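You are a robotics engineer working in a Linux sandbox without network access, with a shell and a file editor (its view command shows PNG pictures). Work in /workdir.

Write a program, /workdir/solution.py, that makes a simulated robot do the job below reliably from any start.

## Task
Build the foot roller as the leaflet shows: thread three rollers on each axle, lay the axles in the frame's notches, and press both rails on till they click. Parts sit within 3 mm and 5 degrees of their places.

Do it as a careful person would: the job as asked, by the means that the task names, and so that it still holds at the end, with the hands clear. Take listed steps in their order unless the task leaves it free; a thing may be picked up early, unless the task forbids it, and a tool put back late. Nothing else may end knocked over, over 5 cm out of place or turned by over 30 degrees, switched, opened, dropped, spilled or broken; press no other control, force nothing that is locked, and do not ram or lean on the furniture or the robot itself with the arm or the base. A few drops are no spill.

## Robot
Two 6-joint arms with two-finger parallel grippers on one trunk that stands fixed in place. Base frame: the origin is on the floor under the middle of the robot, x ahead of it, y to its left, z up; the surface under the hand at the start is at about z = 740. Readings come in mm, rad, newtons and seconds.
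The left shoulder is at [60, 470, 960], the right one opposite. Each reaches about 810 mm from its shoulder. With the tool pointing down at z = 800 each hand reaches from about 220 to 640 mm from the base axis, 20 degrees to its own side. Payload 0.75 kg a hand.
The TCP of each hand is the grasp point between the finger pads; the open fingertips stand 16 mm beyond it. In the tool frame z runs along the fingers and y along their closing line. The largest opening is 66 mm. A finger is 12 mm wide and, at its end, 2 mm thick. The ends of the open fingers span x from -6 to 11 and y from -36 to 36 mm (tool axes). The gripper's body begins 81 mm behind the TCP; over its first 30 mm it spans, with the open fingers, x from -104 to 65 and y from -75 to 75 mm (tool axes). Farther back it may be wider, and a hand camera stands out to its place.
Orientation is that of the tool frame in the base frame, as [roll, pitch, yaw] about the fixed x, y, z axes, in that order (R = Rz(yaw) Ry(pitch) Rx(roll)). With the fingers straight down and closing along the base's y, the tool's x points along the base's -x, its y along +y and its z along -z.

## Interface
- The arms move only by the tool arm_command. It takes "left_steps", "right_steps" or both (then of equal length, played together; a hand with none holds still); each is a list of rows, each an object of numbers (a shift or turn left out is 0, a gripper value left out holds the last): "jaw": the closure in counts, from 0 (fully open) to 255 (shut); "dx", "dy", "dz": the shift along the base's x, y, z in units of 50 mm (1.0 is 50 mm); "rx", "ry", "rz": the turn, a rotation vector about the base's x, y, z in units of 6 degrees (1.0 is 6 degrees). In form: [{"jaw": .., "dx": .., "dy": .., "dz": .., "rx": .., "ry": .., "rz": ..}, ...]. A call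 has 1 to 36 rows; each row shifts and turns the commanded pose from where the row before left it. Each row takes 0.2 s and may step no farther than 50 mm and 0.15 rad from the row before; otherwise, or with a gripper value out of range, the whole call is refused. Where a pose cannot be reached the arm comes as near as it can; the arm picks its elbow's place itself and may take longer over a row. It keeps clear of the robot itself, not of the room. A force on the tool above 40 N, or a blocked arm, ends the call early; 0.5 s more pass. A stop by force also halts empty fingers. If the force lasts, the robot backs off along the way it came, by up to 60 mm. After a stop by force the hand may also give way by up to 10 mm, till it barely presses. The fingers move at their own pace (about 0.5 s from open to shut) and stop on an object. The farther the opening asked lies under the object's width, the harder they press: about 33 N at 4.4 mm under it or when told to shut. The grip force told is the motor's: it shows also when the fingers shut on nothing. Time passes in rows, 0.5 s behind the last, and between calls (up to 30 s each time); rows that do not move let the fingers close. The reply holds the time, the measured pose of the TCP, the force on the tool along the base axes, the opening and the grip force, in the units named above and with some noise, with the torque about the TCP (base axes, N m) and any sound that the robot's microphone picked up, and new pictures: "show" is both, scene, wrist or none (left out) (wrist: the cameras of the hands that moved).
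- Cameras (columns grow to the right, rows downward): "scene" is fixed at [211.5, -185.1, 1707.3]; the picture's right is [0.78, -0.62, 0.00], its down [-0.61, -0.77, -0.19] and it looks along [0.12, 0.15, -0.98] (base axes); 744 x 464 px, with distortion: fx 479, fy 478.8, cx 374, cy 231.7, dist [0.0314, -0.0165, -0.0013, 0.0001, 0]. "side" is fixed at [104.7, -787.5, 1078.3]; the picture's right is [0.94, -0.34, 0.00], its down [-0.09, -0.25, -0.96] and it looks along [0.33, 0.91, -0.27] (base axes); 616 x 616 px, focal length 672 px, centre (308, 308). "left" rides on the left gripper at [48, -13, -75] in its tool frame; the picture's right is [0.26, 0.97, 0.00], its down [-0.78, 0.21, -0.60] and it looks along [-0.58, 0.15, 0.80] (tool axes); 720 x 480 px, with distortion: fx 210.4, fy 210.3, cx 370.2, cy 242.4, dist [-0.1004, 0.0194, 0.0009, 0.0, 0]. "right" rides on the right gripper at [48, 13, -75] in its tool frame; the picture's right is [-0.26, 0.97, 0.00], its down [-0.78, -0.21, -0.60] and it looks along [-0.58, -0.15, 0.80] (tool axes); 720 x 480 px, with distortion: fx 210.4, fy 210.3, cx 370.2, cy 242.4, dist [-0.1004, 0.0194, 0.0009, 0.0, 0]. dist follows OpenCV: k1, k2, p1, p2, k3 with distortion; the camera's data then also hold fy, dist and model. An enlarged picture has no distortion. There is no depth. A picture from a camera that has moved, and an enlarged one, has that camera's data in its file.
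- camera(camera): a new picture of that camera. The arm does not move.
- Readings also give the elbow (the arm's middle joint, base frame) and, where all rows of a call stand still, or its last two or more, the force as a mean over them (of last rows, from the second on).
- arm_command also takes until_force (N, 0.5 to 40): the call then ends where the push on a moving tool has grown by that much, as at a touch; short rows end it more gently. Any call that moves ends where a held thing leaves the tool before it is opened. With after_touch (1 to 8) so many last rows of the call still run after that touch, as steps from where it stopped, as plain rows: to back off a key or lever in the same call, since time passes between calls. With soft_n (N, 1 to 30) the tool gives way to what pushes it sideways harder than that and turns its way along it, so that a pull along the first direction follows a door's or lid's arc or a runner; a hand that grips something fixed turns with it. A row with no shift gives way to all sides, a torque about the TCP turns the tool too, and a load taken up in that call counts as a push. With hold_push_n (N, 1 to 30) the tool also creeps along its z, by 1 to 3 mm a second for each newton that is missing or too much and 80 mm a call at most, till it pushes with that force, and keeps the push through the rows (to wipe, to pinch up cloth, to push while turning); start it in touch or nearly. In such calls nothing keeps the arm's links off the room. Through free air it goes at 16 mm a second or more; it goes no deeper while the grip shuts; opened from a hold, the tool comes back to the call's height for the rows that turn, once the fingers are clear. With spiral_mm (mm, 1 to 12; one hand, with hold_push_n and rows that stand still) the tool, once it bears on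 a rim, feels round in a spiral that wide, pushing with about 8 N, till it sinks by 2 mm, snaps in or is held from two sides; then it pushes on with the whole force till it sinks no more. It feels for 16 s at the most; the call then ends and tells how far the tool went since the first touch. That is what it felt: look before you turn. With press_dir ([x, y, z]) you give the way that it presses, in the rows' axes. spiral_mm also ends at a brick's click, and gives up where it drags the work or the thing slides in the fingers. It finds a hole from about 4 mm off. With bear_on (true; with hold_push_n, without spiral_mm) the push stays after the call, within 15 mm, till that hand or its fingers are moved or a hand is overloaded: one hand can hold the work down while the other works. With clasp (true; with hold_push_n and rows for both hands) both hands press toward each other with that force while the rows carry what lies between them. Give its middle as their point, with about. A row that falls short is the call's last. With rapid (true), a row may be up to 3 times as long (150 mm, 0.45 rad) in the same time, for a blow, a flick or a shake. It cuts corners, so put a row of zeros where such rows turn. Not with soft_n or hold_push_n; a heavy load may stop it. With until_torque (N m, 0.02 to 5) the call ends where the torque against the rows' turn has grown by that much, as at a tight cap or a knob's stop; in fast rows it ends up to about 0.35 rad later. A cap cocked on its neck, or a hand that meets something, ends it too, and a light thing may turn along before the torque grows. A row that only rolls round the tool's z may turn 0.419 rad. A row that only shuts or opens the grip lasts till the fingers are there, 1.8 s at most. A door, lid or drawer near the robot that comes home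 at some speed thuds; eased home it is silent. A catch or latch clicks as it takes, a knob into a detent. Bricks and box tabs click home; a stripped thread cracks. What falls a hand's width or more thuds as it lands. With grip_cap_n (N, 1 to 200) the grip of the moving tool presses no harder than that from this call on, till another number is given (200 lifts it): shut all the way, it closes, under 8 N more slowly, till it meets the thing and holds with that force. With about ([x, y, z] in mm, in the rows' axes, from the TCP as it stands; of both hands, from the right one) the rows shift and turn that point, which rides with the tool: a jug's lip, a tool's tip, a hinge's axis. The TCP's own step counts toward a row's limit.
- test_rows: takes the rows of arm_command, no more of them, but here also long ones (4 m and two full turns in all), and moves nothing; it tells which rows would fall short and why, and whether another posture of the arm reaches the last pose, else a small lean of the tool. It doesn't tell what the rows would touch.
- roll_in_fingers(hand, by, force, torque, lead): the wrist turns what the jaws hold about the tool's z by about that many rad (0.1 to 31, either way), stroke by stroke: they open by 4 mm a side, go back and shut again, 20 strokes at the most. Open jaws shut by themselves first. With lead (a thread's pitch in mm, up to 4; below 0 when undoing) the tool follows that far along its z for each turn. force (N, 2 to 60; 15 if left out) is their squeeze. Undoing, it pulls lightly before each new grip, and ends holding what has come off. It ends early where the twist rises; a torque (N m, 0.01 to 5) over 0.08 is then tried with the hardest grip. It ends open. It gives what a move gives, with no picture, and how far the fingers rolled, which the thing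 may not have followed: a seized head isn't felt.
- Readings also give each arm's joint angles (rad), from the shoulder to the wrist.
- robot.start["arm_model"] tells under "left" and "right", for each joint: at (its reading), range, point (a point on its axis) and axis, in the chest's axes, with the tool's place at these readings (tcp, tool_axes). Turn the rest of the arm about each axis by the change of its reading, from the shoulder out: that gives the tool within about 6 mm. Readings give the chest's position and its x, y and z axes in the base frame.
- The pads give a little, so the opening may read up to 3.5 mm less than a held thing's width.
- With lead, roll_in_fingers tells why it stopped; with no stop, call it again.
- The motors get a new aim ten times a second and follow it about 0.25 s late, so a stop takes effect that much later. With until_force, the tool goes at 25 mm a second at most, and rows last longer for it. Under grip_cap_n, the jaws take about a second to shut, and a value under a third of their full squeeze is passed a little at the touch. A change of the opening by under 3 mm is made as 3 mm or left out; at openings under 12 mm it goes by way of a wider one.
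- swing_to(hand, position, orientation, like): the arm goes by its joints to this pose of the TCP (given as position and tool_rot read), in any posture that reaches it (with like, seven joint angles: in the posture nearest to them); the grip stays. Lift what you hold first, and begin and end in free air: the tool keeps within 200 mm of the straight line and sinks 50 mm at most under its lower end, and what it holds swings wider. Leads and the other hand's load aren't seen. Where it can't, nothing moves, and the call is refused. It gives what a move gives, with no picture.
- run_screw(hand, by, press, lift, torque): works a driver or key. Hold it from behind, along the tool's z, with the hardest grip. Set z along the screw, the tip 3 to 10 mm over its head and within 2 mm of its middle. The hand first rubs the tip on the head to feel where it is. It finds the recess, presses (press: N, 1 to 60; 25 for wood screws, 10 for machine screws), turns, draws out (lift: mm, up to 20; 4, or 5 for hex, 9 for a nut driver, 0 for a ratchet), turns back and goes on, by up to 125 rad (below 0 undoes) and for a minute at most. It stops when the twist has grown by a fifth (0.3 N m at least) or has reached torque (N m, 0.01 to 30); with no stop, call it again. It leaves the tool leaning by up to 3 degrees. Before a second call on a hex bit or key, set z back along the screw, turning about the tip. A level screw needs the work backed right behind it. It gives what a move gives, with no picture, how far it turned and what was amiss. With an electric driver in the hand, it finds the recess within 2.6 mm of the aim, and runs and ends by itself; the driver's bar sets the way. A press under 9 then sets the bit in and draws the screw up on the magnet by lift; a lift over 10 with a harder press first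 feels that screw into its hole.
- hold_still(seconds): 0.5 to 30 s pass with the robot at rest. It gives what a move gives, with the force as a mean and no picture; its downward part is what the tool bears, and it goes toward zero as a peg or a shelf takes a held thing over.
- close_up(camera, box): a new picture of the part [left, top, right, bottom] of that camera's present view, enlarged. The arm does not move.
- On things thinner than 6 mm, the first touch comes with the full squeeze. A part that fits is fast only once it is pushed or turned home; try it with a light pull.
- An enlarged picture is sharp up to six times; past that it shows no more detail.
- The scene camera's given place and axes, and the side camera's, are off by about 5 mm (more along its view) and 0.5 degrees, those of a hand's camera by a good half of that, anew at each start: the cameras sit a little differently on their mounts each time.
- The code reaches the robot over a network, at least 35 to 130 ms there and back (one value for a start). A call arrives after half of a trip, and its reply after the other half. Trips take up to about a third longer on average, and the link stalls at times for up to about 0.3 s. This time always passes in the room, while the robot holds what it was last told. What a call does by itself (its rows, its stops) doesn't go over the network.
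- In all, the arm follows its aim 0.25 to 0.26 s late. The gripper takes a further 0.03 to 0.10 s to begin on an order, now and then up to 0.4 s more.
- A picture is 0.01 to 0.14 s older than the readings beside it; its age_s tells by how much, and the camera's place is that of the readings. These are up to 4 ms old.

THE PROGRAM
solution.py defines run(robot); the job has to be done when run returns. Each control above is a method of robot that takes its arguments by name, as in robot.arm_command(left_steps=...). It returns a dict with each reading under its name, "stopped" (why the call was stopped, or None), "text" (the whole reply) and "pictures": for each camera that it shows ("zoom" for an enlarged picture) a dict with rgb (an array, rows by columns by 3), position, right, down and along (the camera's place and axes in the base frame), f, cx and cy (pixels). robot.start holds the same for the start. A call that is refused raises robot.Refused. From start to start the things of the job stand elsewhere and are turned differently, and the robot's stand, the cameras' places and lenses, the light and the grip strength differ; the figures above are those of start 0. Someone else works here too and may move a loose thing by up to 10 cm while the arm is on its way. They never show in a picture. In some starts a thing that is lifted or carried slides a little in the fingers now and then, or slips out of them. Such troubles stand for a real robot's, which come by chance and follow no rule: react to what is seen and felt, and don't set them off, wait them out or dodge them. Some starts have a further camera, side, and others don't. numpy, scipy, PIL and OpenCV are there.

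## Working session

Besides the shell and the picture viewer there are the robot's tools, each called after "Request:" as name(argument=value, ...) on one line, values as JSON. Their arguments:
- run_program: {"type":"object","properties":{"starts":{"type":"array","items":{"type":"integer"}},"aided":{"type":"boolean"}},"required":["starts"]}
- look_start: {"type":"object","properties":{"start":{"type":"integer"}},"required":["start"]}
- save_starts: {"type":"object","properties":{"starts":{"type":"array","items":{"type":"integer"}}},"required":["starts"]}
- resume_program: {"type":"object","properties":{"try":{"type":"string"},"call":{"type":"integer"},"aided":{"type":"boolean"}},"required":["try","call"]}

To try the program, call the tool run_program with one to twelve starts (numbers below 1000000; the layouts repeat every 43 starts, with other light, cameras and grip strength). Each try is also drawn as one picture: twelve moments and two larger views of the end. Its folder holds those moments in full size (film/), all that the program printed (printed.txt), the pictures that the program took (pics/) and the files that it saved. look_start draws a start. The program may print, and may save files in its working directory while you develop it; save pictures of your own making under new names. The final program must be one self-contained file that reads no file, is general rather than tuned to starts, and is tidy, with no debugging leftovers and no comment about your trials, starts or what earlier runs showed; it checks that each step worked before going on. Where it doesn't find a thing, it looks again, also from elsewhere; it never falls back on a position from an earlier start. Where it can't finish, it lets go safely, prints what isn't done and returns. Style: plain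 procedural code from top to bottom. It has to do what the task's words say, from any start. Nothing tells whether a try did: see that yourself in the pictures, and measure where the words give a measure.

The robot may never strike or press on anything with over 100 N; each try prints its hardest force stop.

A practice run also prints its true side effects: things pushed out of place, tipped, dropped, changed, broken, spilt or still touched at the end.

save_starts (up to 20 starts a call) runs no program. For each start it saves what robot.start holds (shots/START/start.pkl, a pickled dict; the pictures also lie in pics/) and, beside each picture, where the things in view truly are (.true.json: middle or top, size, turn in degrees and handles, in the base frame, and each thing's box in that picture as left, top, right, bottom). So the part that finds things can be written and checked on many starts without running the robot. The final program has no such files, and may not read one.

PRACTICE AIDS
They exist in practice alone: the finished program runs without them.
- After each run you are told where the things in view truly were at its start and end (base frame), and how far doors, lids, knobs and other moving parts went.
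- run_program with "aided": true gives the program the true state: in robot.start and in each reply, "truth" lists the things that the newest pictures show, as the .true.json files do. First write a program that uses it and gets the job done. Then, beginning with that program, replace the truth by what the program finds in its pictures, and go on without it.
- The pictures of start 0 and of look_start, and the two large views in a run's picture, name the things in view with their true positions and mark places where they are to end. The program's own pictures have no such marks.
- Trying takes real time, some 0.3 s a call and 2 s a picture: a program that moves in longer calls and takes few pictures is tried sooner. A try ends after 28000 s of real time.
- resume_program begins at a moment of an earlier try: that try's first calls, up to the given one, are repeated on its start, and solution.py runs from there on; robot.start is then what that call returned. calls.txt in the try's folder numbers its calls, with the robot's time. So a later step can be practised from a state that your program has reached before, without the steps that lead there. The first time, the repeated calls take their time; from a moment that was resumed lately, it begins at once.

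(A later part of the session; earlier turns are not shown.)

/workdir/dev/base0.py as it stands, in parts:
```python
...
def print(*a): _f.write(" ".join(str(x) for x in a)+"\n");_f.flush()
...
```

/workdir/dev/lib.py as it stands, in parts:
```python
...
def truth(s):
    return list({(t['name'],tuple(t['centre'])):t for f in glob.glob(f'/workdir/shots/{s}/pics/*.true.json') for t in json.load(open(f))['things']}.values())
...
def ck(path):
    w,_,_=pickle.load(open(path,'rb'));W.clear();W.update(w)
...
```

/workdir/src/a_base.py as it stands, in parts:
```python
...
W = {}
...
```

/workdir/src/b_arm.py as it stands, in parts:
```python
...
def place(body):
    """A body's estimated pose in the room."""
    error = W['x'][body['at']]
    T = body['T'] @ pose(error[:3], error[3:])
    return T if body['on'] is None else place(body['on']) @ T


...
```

View /workdir/runs/028_start2/film.png

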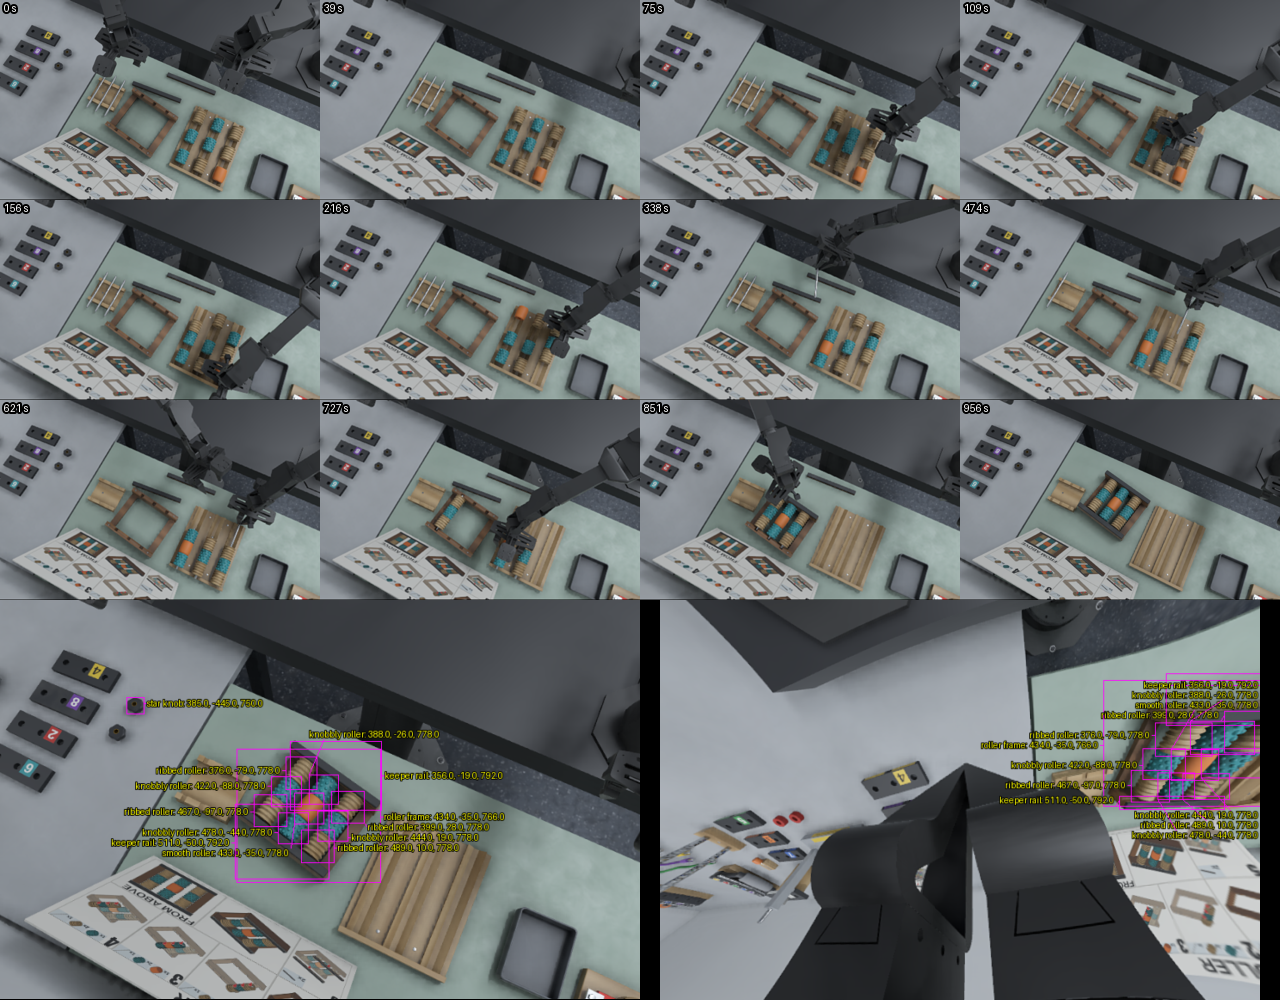

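```bash
cd /workdir && sed -n '/^19[0-9] CKPT/,/^209/p' runs/028_start19/out.txt | grep -v search | cut -c1-190 | head -24; echo ...; sed -n '/^35[0-9] /,/^375/p' runs/028_start19/out.txt | cut -c1-220 | head -30; echo; grep -E "press|HEARD" runs/028_start14/out.txt runs/028_start2/out.txt -h
```

```text
197 CKPT thread cpu 27
201 look 52 left f210 *fin:16/17 *fin:11/12 rac:43/43 fra:42/48 sta:2/5 rai:67/67 rai:10/10 kno:12/12 rib:8/8 axl:3/6 axl:0/1
203 push -29.0 [-2.5 1.5 -0.4 0. 0.2 -0.2]
204 push -25.0 [-3. -0.2 0. 0. 0.6 0.2]
205 push -23.0 [-5. -2.5 -0.2 -0.2 0.4 -0. ]
208 look 53 left f210 *fin:35/37 *fin:35/38 rac:58/59 fra:57/64 kno:7/8 kno:15/15 smo:16/16 kno:31/32 kno:17/17 rib:10/12 rib:3/4 rib:0/12 rib:8/8
208 TRUE knobbly [472.0, 35.0, 768.0] -90.0 90 est-true [-7.9 -0.3 -0.2] hd -0.1 pitch 0.2
208 TRUE smooth [426.0, 35.0, 768.0] -90.0 90 est-true [-6.8 -0.2 -0.3] hd -0.1 pitch 0.2
208 TRUE knobbly [380.0, 35.0, 768.0] -90.0 90 est-true [-4.7 -0.1 -0.4] hd -0.1 pitch 0.2
208 TROUBLE the rollers did not close up | close_up_row < skewer < thread_axles
208 CKPT trouble cpu 27
210 errors left [ 0.5 -0.1 -0.1 -0.8 1.5 0.1] [ 0. 0.5 1.4 -1.5] [ 2.8 0.6 -0.3] [ 2.5 -1.7 1.8 -0.3 0.3 -0. ]
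210 errors right [-0.5 0.1 -0.2 2.8 1.8 0.6] [-0.6 -1.2 5.9 8. ] [ 0.7 -2.9 -1.1] [ 2. 0.1 -6. 0.3 0. -0.2]
210 CKPT thread cpu 27
210 PLAN axle cost 2.5 take right[ 344. -281. 771. -0. 0. 0.] off -28 put right[241. 35. 776. -0. -0. -0.] off -28
213 look 54 right f210 *fin:31/31 *fin:31/35 rac:14/15 fra:81/88 sta:60/70 rai:9/19 kno:2/3 axl:6/25 axl:51/61 axl:30/36
217 look 55 right f210 *fin:31/31 *fin:32/35 fra:58/69 sta:57/70 rai:7/17 axl:0/22 axl:56/72 axl:20/35
220 grasp right axle miss [-0.1 -0.2 -0.1] gap 6.6
224 post [277. 319.7 891.7 -89.7 0. -38. ] 3.6
226 look 56 left f674 *fin:51/52 *fin:14/88 *fin:30/38 rac:57/59 fra:113/129 sta:18/29 rai:35/35 rai:23/23 kno:16/16 kno:29/29 rib:10/10 axl:4/21 *axl:51/107 axl:7/33
227 look 57 scene f1613 *fin:15/18 *fin:15/18 rac:88/88 fra:82/88 kno:25/25 smo:3/3 kno:31/34
228 look 58 right f210 *fin:11/17 *fin:28/28 rac:33/33 fra:5/6 sta:10/15 rai:65/73 rai:26/27 kno:9/9 rib:17/17 axl:0/9 *axl:20/30 axl:1/8
228 TRUE axle [273.0, 33.0, 823.0] -90.0 91 est-true [-4.7 0.7 -0.2] hd -0.4 pitch 1.0
231 look 59 left f723 *fin:35/36 *fin:12/57 *fin:25/29 rac:39/43 fra:118/135 sta:16/16 rai:8/10 kno:19/19 kno:29/29 kno:19/19 rib:20/20 *axl:53/120 axl:0/3
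...
352 look 85 right f210 *fin:30/33 *fin:33/34 fra:46/48 sta:77/86 axl:42/46
354 look 86 right f210 *fin:30/33 *fin:32/34 fra:35/35 sta:94/101 axl:47/56
356 grasp right axle miss [0.3 0.3 0.5] gap 4.7
360 look 87 scene f1598 *fin:3/13 *fin:3/5 rac:120/136 fra:90/92 rai:84/84 kno:21/21 kno:23/23 smo:20/20 kno:32/32 kno:19/22 rib:9/9 rib:10/10 rib:1/2 *axl:31/84 axl:5/12 axl:10/13
361 look 88 right f210 *fin:14/18 *fin:15/18 rac:63/64 fra:43/49 rai:22/23 kno:1/1 smo:1/2 kno:11/13 kno:5/7 rib:10/10 rib:6/8 rib:3/3 *axl:11/25 axl:2/4 axl:1/2
361 TRUE axle [400.0, -8.0, 864.0] -92.0 90 est-true [-2.9 10.9 -9.5] hd -0.0 pitch 0.0
365 look 89 left f210 *fin:30/37 *fin:25/38 *fin:14/21 *fin:2/2 rac:11/14 fra:98/106 sta:2/2 kno:10/10 kno:9/9 smo:23/23 kno:18/21 kno:12/14 rib:4/4 rib:2/2 rib:9/10 *axl:0/58 axl:1/1 axl:2/2
367 look 90 left f210 *fin:28/37 *fin:27/38 *fin:16/25 *fin:5/7 rac:25/27 fra:96/112 sta:2/2 kno:5/5 kno:17/18 smo:19/19 kno:24/26 kno:0/2 rib:8/8 *axl:1/71 axl:3/4
373 grasp left axle miss [ 1.8 -0.6 -2.1] gap 0.0
374 TROUBLE the axle did not come between the fingers | grasp < hand_over < fetch < skewer < thread_axles
374 CKPT trouble cpu 39
377 errors left [ 0.4 -0.2 0. -0.8 1.5 0.1] [ 0.1 0.5 -1.8 1.7] [ 2.2 -0. -1.6] [ 2.5 -1.6 1.4 -0.3 0.3 0. ]
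377 errors right [-0.8 -0.1 -0.1 2.9 2. 0.2] [-0.6 -1.3 -3.3 5.2] [ 1.4 -1.6 -1.8] [ 1.8 0.3 -6.7 0.3 0.1 -0.3]
377 CKPT thread cpu 39
377 PLAN axle cost 6.2 take right[ 277. -411. 953. 1. -0. 2.] off -28 put left[ 233. 175. 776. -180. 0. 0.] off 28 give right[ 376. -163. 871. 0. 50. -0.] off -28 left[432. 160. 869. 0. -50. -0.] off 28
379 look 91 scene f1607 *fin:11/15 *fin:2/3 rac:104/104 fra:97/104 rai:79/79 kno:33/33 kno:23/23 smo:30/30 kno:39/40 kno:26/26 rib:9/9 rib:10/10 rib:2/2 *axl:40/76 axl:6/13 axl:6/13
380 look 92 right f210 *fin:10/17 *fin:13/15 rac:61/62 fra:55/56 rai:22/24 kno:2/2 smo:1/1 kno:16/16 kno:6/7 rib:8/8 rib:8/9 rib:5/5 *axl:17/25 axl:2/4 axl:3/5
380 TRUE axle [402.0, -18.0, 867.0] -93.0 93 est-true [-3. 8.9 -8.4] hd 0.2 pitch -1.3
384 look 93 left f210 *fin:30/37 *fin:29/38 *fin:12/17 *fin:3/3 rac:10/14 fra:92/100 kno:10/10 kno:10/10 smo:20/20 kno:19/20 kno:11/11 rib:4/4 rib:2/2 rib:6/7 *axl:1/55 axl:3/3 axl:1/5
386 look 94 left f210 *fin:29/37 *fin:29/38 *fin:14/20 rac:25/27 fra:99/108 kno:6/6 kno:16/17 smo:21/21 kno:22/25 kno:3/4 rib:8/8 *axl:0/66 axl:4/5
393 grasp left axle miss [ 4.3 2.7 -0.9] gap 0.0
394 TROUBLE the axle did not come between the fingers | grasp < hand_over < fetch < skewer < thread_axles
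394 CKPT trouble cpu 41
397 errors left [ 0.4 -0.2 0. -0.8 1.5 0.1] [ 0.1 0.5 -1.8 1.7] [ 2.1 -0. -1.6] [ 2.6 -1.6 1.4 -0.3 0.3 0. ]
397 errors right [-0.8 -0.1 -0.1 2.9 2. 0.3] [-0.5 -1.3 -3.3 4.4] [ 1.5 -1.6 -1.9] [ 1.8 0.3 -6.7 0.3 0.1 -0.3]
397 CKPT thread cpu 41
397 PLAN axle cost 6.2 take right[ 283. -413. 960. 0. -0. 0.] off -28 put left[ 233. 175. 776. -180. 0. 0.] off 28 give right[ 376. -163. 871. 0. 50. -0.] off -28 left[432. 160. 869. 0. -50. -0.] off 28
399 look 95 scene f1597 *fin:7/13 *fin:1/2 rac:103/105 fra:82/91 rai:92/92 kno:33/33 kno:25/25 smo:27/27 kno:41/42 kno:24/24 rib:9/9 rib:10/10 rib:3/3 *axl:12/69 axl:8/12 axl:10/13
400 look 96 right f210 *fin:15/17 *fin:10/15 rac:63/64 fra:31/37 rai:21/23 kno:2/2 smo:2/3 kno:11/12 kno:6/7 rib:12/12 rib:6/7 rib:3/4 *axl:8/24 axl:2/3 axl:1/3
400 TRUE axle [396.0, -18.0, 870.0] -97.0 102 est-true [ -1.5 13.9 -12.1] hd -0.1 pitch -1.1

717 press 14 [-3.4 3.1 15.4] [-3.8 -2.4 16.1]
718 press 22 [-3.6 3.3 15.3] [-6.9 -6.4 23.8]
719 HEARD snap
721 TROUBLE stopped in row 12 (right hand): the force on the tool passed its limit at 41 N (the readings are from after the stop); the commanded pose is now the measured one | command < press < fit_rails
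786 HEARD snap
786 press 14 [-2.9 3.3 16.7] [-5.8 -4.6 15.7]
619 press 14 [ 1.7 -1.5 16.5] [-6.2 -7.9 16.3]
620 HEARD snap
620 press 22 [ 2.2 -1.3 15.8] [-4.7 -5.3 23.1]
692 HEARD snap
692 press 14 [ 2.6 -14. 20.5] [-3. -1.8 15.6]
```

```bash
cd /workdir && cat > dev/q1.py <<'E'
exec(open('dev/lib.py').read())
import re
for run in sys.argv[1:]:
    n=int(run.split('start')[1]);T=truth(n%43);sm=[t for t in T if t['name']=='smooth roller'][0]['centre']
    for f in sorted(glob.glob(run+'/ck_thread_*.pkl'),key=lambda f:int(re.findall(r'(\d+)\.pkl',f)[0]))[::4]:
        ck(f);fr=[t for t in T if t['name']=='roller frame'][0]
        print(f[5:],'rack',place(W['rack'])[:3,3]-(sm[0]-78,sm[1]-70,740),'frame',place(W['frame'])[:2,3]-fr['centre'][:2],'stand',place(W['stand'])[:2,3]-(sm[0]-88,sm[1]-495))
E
python3 dev/q1.py runs/028_start*; cat > dev/q2.py <<'E'
import re,sys,collections,numpy as np
D=collections.defaultdict(list)
for run in sys.argv[1:]:
    for l in open(run+'/out.txt'):
        m=re.match(r'\s*\d+ look \d+ (\w+) f(\d+) (.*)',l)
        if m:
            cam='scene' if m[1]=='scene' else 'hand' if int(m[2])<250 else 'watch'
            for k,a,b in re.findall(r'(\*?\w+):(\d+)/(\d+)',m[3]):
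                if int(b)>=15: D[k,cam].append((int(a)+3)/(int(b)+6))
for k in sorted(D): print(k,len(D[k]),np.percentile(D[k],(1,5,25,50,75)).round(2))
E
python3 dev/q2.py runs/028_start2 runs/028_start14
```

```text
028_start14/ck_thread_25.pkl rack [ 1.11 -3.38  0.13] frame [-1.86 -2.83] stand [-4.15 -2.3 ]
028_start14/ck_thread_168.pkl rack [ 0.37 -3.2  -0.5 ] frame [-2.1  -2.89] stand [-4.13 -2.34]
028_start14/ck_thread_303.pkl rack [ 0.21 -3.04 -0.51] frame [-2.11 -2.84] stand [-4.2  -2.43]
028_start19/ck_thread_26.pkl rack [-2.47 -0.14 -0.  ] frame [-3.63 -0.1 ] stand [-4.26  0.39]
028_start19/ck_thread_160.pkl rack [-2.92 -0.18 -0.37] frame [-3.87 -0.2 ] stand [-4.31  0.32]
028_start19/ck_thread_258.pkl rack [-3.08 -0.4  -0.43] frame [-3.88 -0.46] stand [-4.23 -0.07]
028_start19/ck_thread_349.pkl rack [-2.99 -0.45 -0.48] frame [-3.89 -0.53] stand [-4.25 -0.16]
028_start19/ck_thread_458.pkl rack [-2.9  -0.37 -0.47] frame [-3.89 -0.45] stand [-4.27 -0.06]
028_start2/ck_thread_25.pkl rack [ 3.92 -4.07 -0.08] frame [ 5.46 -4.65] stand [ 6.85 -4.69]
028_start2/ck_thread_167.pkl rack [ 3.89 -3.96 -0.26] frame [ 5.47 -4.5 ] stand [ 6.94 -4.47]
028_start2/ck_thread_345.pkl rack [ 4.23 -3.21 -0.22] frame [ 5.32 -3.87] stand [ 6.45 -4.02]
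028_start5/ck_thread_24.pkl rack [-3.35 11.91  0.13] frame [-2.56 12.4 ] stand [-2.35 12.34]
028_start5/ck_thread_166.pkl rack [-3.21 11.11 -0.3 ] frame [-2.3  11.53] stand [-1.81 11.47]
028_start5/ck_thread_304.pkl rack [-3.38 10.86 -0.46] frame [-2.12 11.26] stand [-1.47 11.01]
('*axl', 'hand') 37 [0.12 0.19 0.51 0.69 0.77]
('*axl', 'scene') 18 [0.25 0.48 0.66 0.78 0.83]
('*axl', 'watch') 13 [0.14 0.21 0.4  0.46 0.49]
('*fin', 'hand') 493 [0.24 0.54 0.77 0.86 0.89]
('*fin', 'scene') 53 [0.36 0.42 0.7  0.84 0.87]
('*fin', 'watch') 202 [0.22 0.41 0.73 0.82 0.89]
('*kno', 'hand') 48 [0.66 0.71 0.78 0.84 0.91]
('*kno', 'scene') 10 [0.75 0.77 0.82 0.84 0.87]
('*kno', 'watch') 31 [0.52 0.57 0.7  0.77 0.84]
('*rai', 'hand') 16 [0.79 0.8  0.83 0.88 0.92]
('*rai', 'scene') 15 [0.64 0.64 0.73 0.8  0.88]
('*rai', 'watch') 16 [0.73 0.73 0.81 0.84 0.94]
('*rib', 'hand') 34 [0.38 0.51 0.66 0.75 0.85]
('*rib', 'scene') 17 [0.28 0.35 0.62 0.69 0.72]
('*rib', 'watch') 28 [0.43 0.44 0.55 0.65 0.71]
('*smo', 'hand') 16 [0.73 0.75 0.82 0.84 0.9 ]
('*smo', 'scene') 1 [0.93 0.93 0.93 0.93 0.93]
('*smo', 'watch') 8 [0.85 0.85 0.88 0.91 0.93]
('axl', 'hand') 65 [0.26 0.4  0.76 0.84 0.89]
('fra', 'hand') 205 [0.27 0.64 0.82 0.87 0.91]
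('fra', 'scene') 84 [0.54 0.57 0.76 0.87 0.92]
('fra', 'watch') 56 [0.49 0.56 0.69 0.81 0.87]
('kno', 'hand') 195 [0.64 0.7  0.83 0.86 0.89]
('kno', 'scene') 204 [0.63 0.68 0.82 0.86 0.88]
('kno', 'watch') 131 [0.62 0.69 0.79 0.86 0.89]
('rac', 'hand') 201 [0.79 0.84 0.9  0.93 0.95]
('rac', 'scene') 73 [0.82 0.88 0.91 0.95 0.96]
('rac', 'watch') 37 [0.83 0.86 0.91 0.94 0.95]
('rai', 'hand') 214 [0.48 0.53 0.73 0.86 0.92]
('rai', 'scene') 118 [0.73 0.77 0.88 0.94 0.96]
('rai', 'watch') 47 [0.53 0.57 0.81 0.88 0.91]
('rib', 'hand') 87 [0.39 0.47 0.61 0.71 0.78]
('rib', 'scene') 122 [0.31 0.38 0.52 0.66 0.71]
('rib', 'watch') 107 [0.46 0.54 0.62 0.72 0.85]
('smo', 'hand') 71 [0.78 0.82 0.86 0.87 0.91]
('smo', 'scene') 50 [0.7  0.82 0.88 0.91 0.93]
('smo', 'watch') 30 [0.81 0.84 0.9  0.93 0.95]
('sta', 'hand') 69 [0.53 0.63 0.76 0.84 0.89]
('sta', 'scene') 55 [0.88 0.89 0.92 0.95 0.97]
('sta', 'watch') 22 [0.54 0.64 0.76 0.83 0.87]
```

View /workdir/runs/028_start19/look053.jpg

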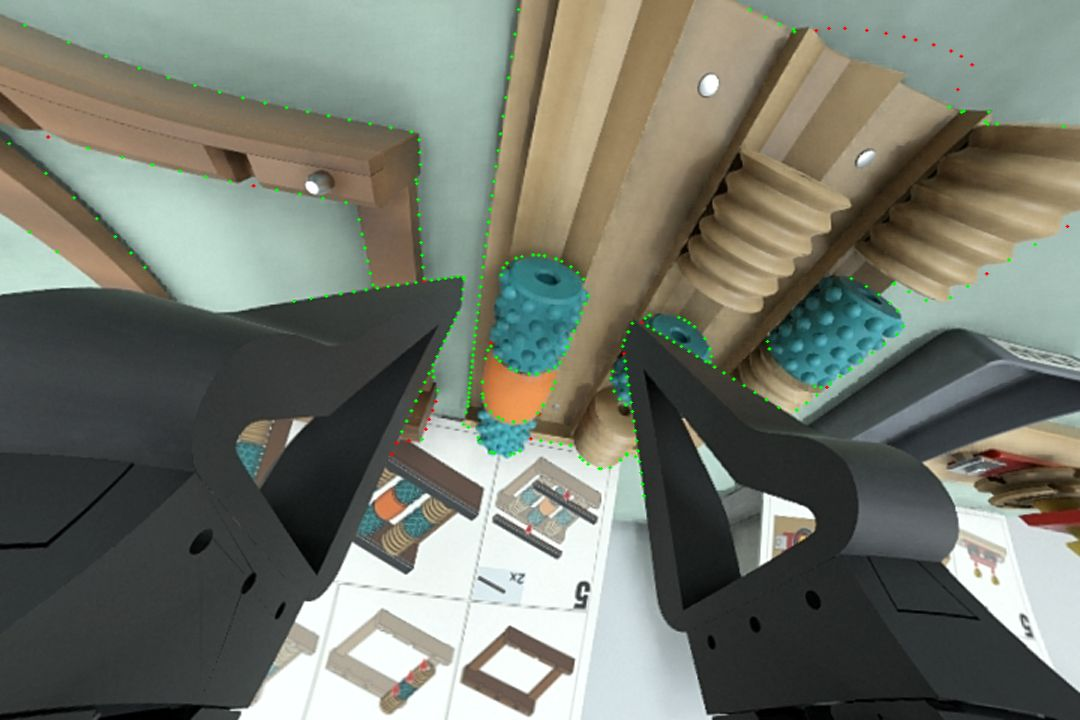

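```bash
cd /workdir && grep -E "TRUE ribbed|PLAN|push|grasp|over " runs/028_start19/out.txt | head -42 | cut -c1-150; grep -E "search ribbed" runs/028_start{2,14,19}/out.txt -h| cut -c1-150
```

```text
 26 TRUE ribbed [302.0, 35.0, 768.0] -90.0 90 est-true [ 1.7 0.1 -0.2] hd -0.1 pitch 0.2
 26 TRUE ribbed [380.0, 175.0, 768.0] -90.0 90 est-true [-1.4 -0.1 -0.1] hd -0.1 pitch 0.2
 26 TRUE ribbed [302.0, 175.0, 768.0] -90.0 90 est-true [-1.2 0. -0.3] hd -0.1 pitch 0.2
 26 TRUE ribbed [458.0, 105.0, 768.0] -90.0 90 est-true [ 3.6 -0.3 0.2] hd -0.1 pitch 0.2
 31 push -69.0 [-1.4 1.2 -0.9 -0.2 0.3 0. ]
 32 push -65.0 [-0.3 0.3 -0.4 -0.3 0. 0.1]
 33 push -63.0 [-0.3 0.6 -0.3 0.3 0.2 -0. ]
 36 TRUE ribbed [458.0, 105.0, 768.0] -90.0 90 est-true [ 2.7 -0.3 0.2] hd -0.1 pitch 0.2
 36 PLAN ribbed cost 1.6 take left[303. 175. 775. -0. 0. -0.] off 0 put left[287. 105. 775. -0. -0. -0.] off 0
 45 grasp left ribbed miss [ 0.1 -0.5 0.8] gap 37.4
 51 TRUE ribbed [287.0, 105.0, 826.0] -90.0 90 est-true [-2.1 -0. -2.5] hd -0.3 pitch 0.5
 55 TRUE ribbed [285.0, 105.0, 782.0] -90.0 90 est-true [-1.2 0.1 -2.7] hd -0.4 pitch 0.1
 55 over 12 [-0.2 -0. -0.3 -0. 0.1 -0.3]
 59 TRUE ribbed [284.0, 105.0, 768.0] -90.0 90 est-true [-2.4 0. -0.5] hd -0.1 pitch 0.2
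 59 PLAN knobbly cost 1.6 take left[344. 105. 776. -0. 0. -0.] off 0 put left[325. 175. 775. -0. -0. -0.] off 0
 67 grasp left knobbly miss [ 0.5 -0.3 1.1] gap 38.2
 80 over 12 [ 0.2 -0.2 0.6 -0.1 -0. -0. ]
 90 push -69.0 [-1.1 -0. -0.3 0.2 0.4 -0. ]
 91 push -65.0 [-0.3 0.4 0.1 -0.1 0.1 -0.1]
 92 push -63.0 [-1.7 0.6 -0.2 -0.1 0.1 0. ]
 95 TRUE ribbed [343.0, 35.0, 768.0] -90.0 90 est-true [-6.3 -0.2 -0.3] hd -0.1 pitch 0.2
 95 PLAN smooth cost 1.6 take left[458. 175. 776. -0. 0. -0.] off 0 put left[284. 35. 775. -0. -0. -0.] off 0
108 grasp left smooth miss [ 0.4 -0.8 -0.2] gap 38.6
119 over 12 [ 0.2 0.5 -0.8 0. 0. -0.1]
130 push -69.0 [-2.4 2.9 0.1 0.3 0.4 0.1]
131 push -65.0 [-0.9 -1.5 -0.7 -0.1 0.2 -0.2]
132 push -63.0 [ 1.5 0.3 1.7 0.2 -0.1 0.1]
135 TRUE ribbed [390.0, 175.0, 768.0] -90.0 90 est-true [-5.4 -0.2 -0.4] hd -0.1 pitch 0.2
135 PLAN ribbed cost 1.6 take left[342. 35. 775. -0. 0. -0.] off 0 put left[287. 175. 775. -0. -0. -0.] off 0
146 grasp left ribbed miss [ 0.2 -0.2 0.9] gap 36.7
152 TRUE ribbed [288.0, 175.0, 828.0] -90.0 90 est-true [-2.3 0.4 -2.3] hd 0.1 pitch 0.7
155 TRUE ribbed [285.0, 175.0, 782.0] -90.0 89 est-true [-2.2 0.1 -1.8] hd -0.2 pitch 0.2
156 over 12 [ 0.3 0.5 -0.3 0.1 0.1 -0.2]
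160 TRUE ribbed [285.0, 175.0, 768.0] -90.0 90 est-true [-2. -0. -0.7] hd -0.1 pitch 0.2
167 push -69.0 [-1.6 1.6 -1.5 0. 0.3 0.1]
168 push -65.0 [-0.2 -0.4 -0.5 0.1 0.1 0.2]
169 push -63.0 [-0.2 -1.9 0.6 -0.4 -0.1 -0.4]
172 PLAN knobbly cost 1.7 take left[388. 35. 775. -0. 0. -0.] off 0 put left[288. 35. 775. -0. -0. -0.] off 0
181 grasp left knobbly miss [0.1 0.3 0.5] gap 36.3
193 over 12 [ 0.4 0.3 0.3 -0.2 -0. -0.2]
203 push -29.0 [-2.5 1.5 -0.4 0. 0.2 -0.2]
204 push -25.0 [-3. -0.2 0. 0. 0.6 0.2]
  6 search ribbed scene 165 0.86/0.50@[-2. 70. 28. 0.] 0.82/0.50@[-79. -70. 28. 0.] 0.65/0.50@[81. 0. 28. 0.]
  6 search ribbed scene 165 0.82/0.50@[-79. -70. 28. 0.] 0.79/0.50@[-82. 70. 28. 0.] 0.64/0.50@[80. 0. 28. 0.]
  6 search ribbed scene 165 0.80/0.50@[-81. 70. 28. 0.] 0.64/0.50@[81. 0. 28. 0.]
  6 search ribbed scene 165 0.78/0.50@[78. 0. 28. 0.]
  5 search ribbed scene 165 0.90/0.50@[-2. 70. 28. 0.] 0.80/0.50@[-82. 70. 28. 0.]
  5 search ribbed scene 165 0.88/0.50@[-82. 70. 28. 0.]
  5 search ribbed scene 165 0.85/0.50@[-82. -70. 28. 0.] 0.79/0.50@[87. 0. 28. 0.]
  5 search ribbed scene 165 0.81/0.50@[87. 0. 28. 0.]
  6 search ribbed scene 165 0.92/0.50@[-74. -70. 28. 0.] 0.83/0.50@[ 4. 70. 28. 0.]
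  6 search ribbed scene 165 0.89/0.50@[ 3. 70. 28. 0.] 0.85/0.50@[-75. 70. 28. 0.]
  6 search ribbed scene 165 0.88/0.50@[-75. 70. 28. 0.]
  6 search ribbed scene 165 0.76/0.50@[86. 0. 28. 0.]
```

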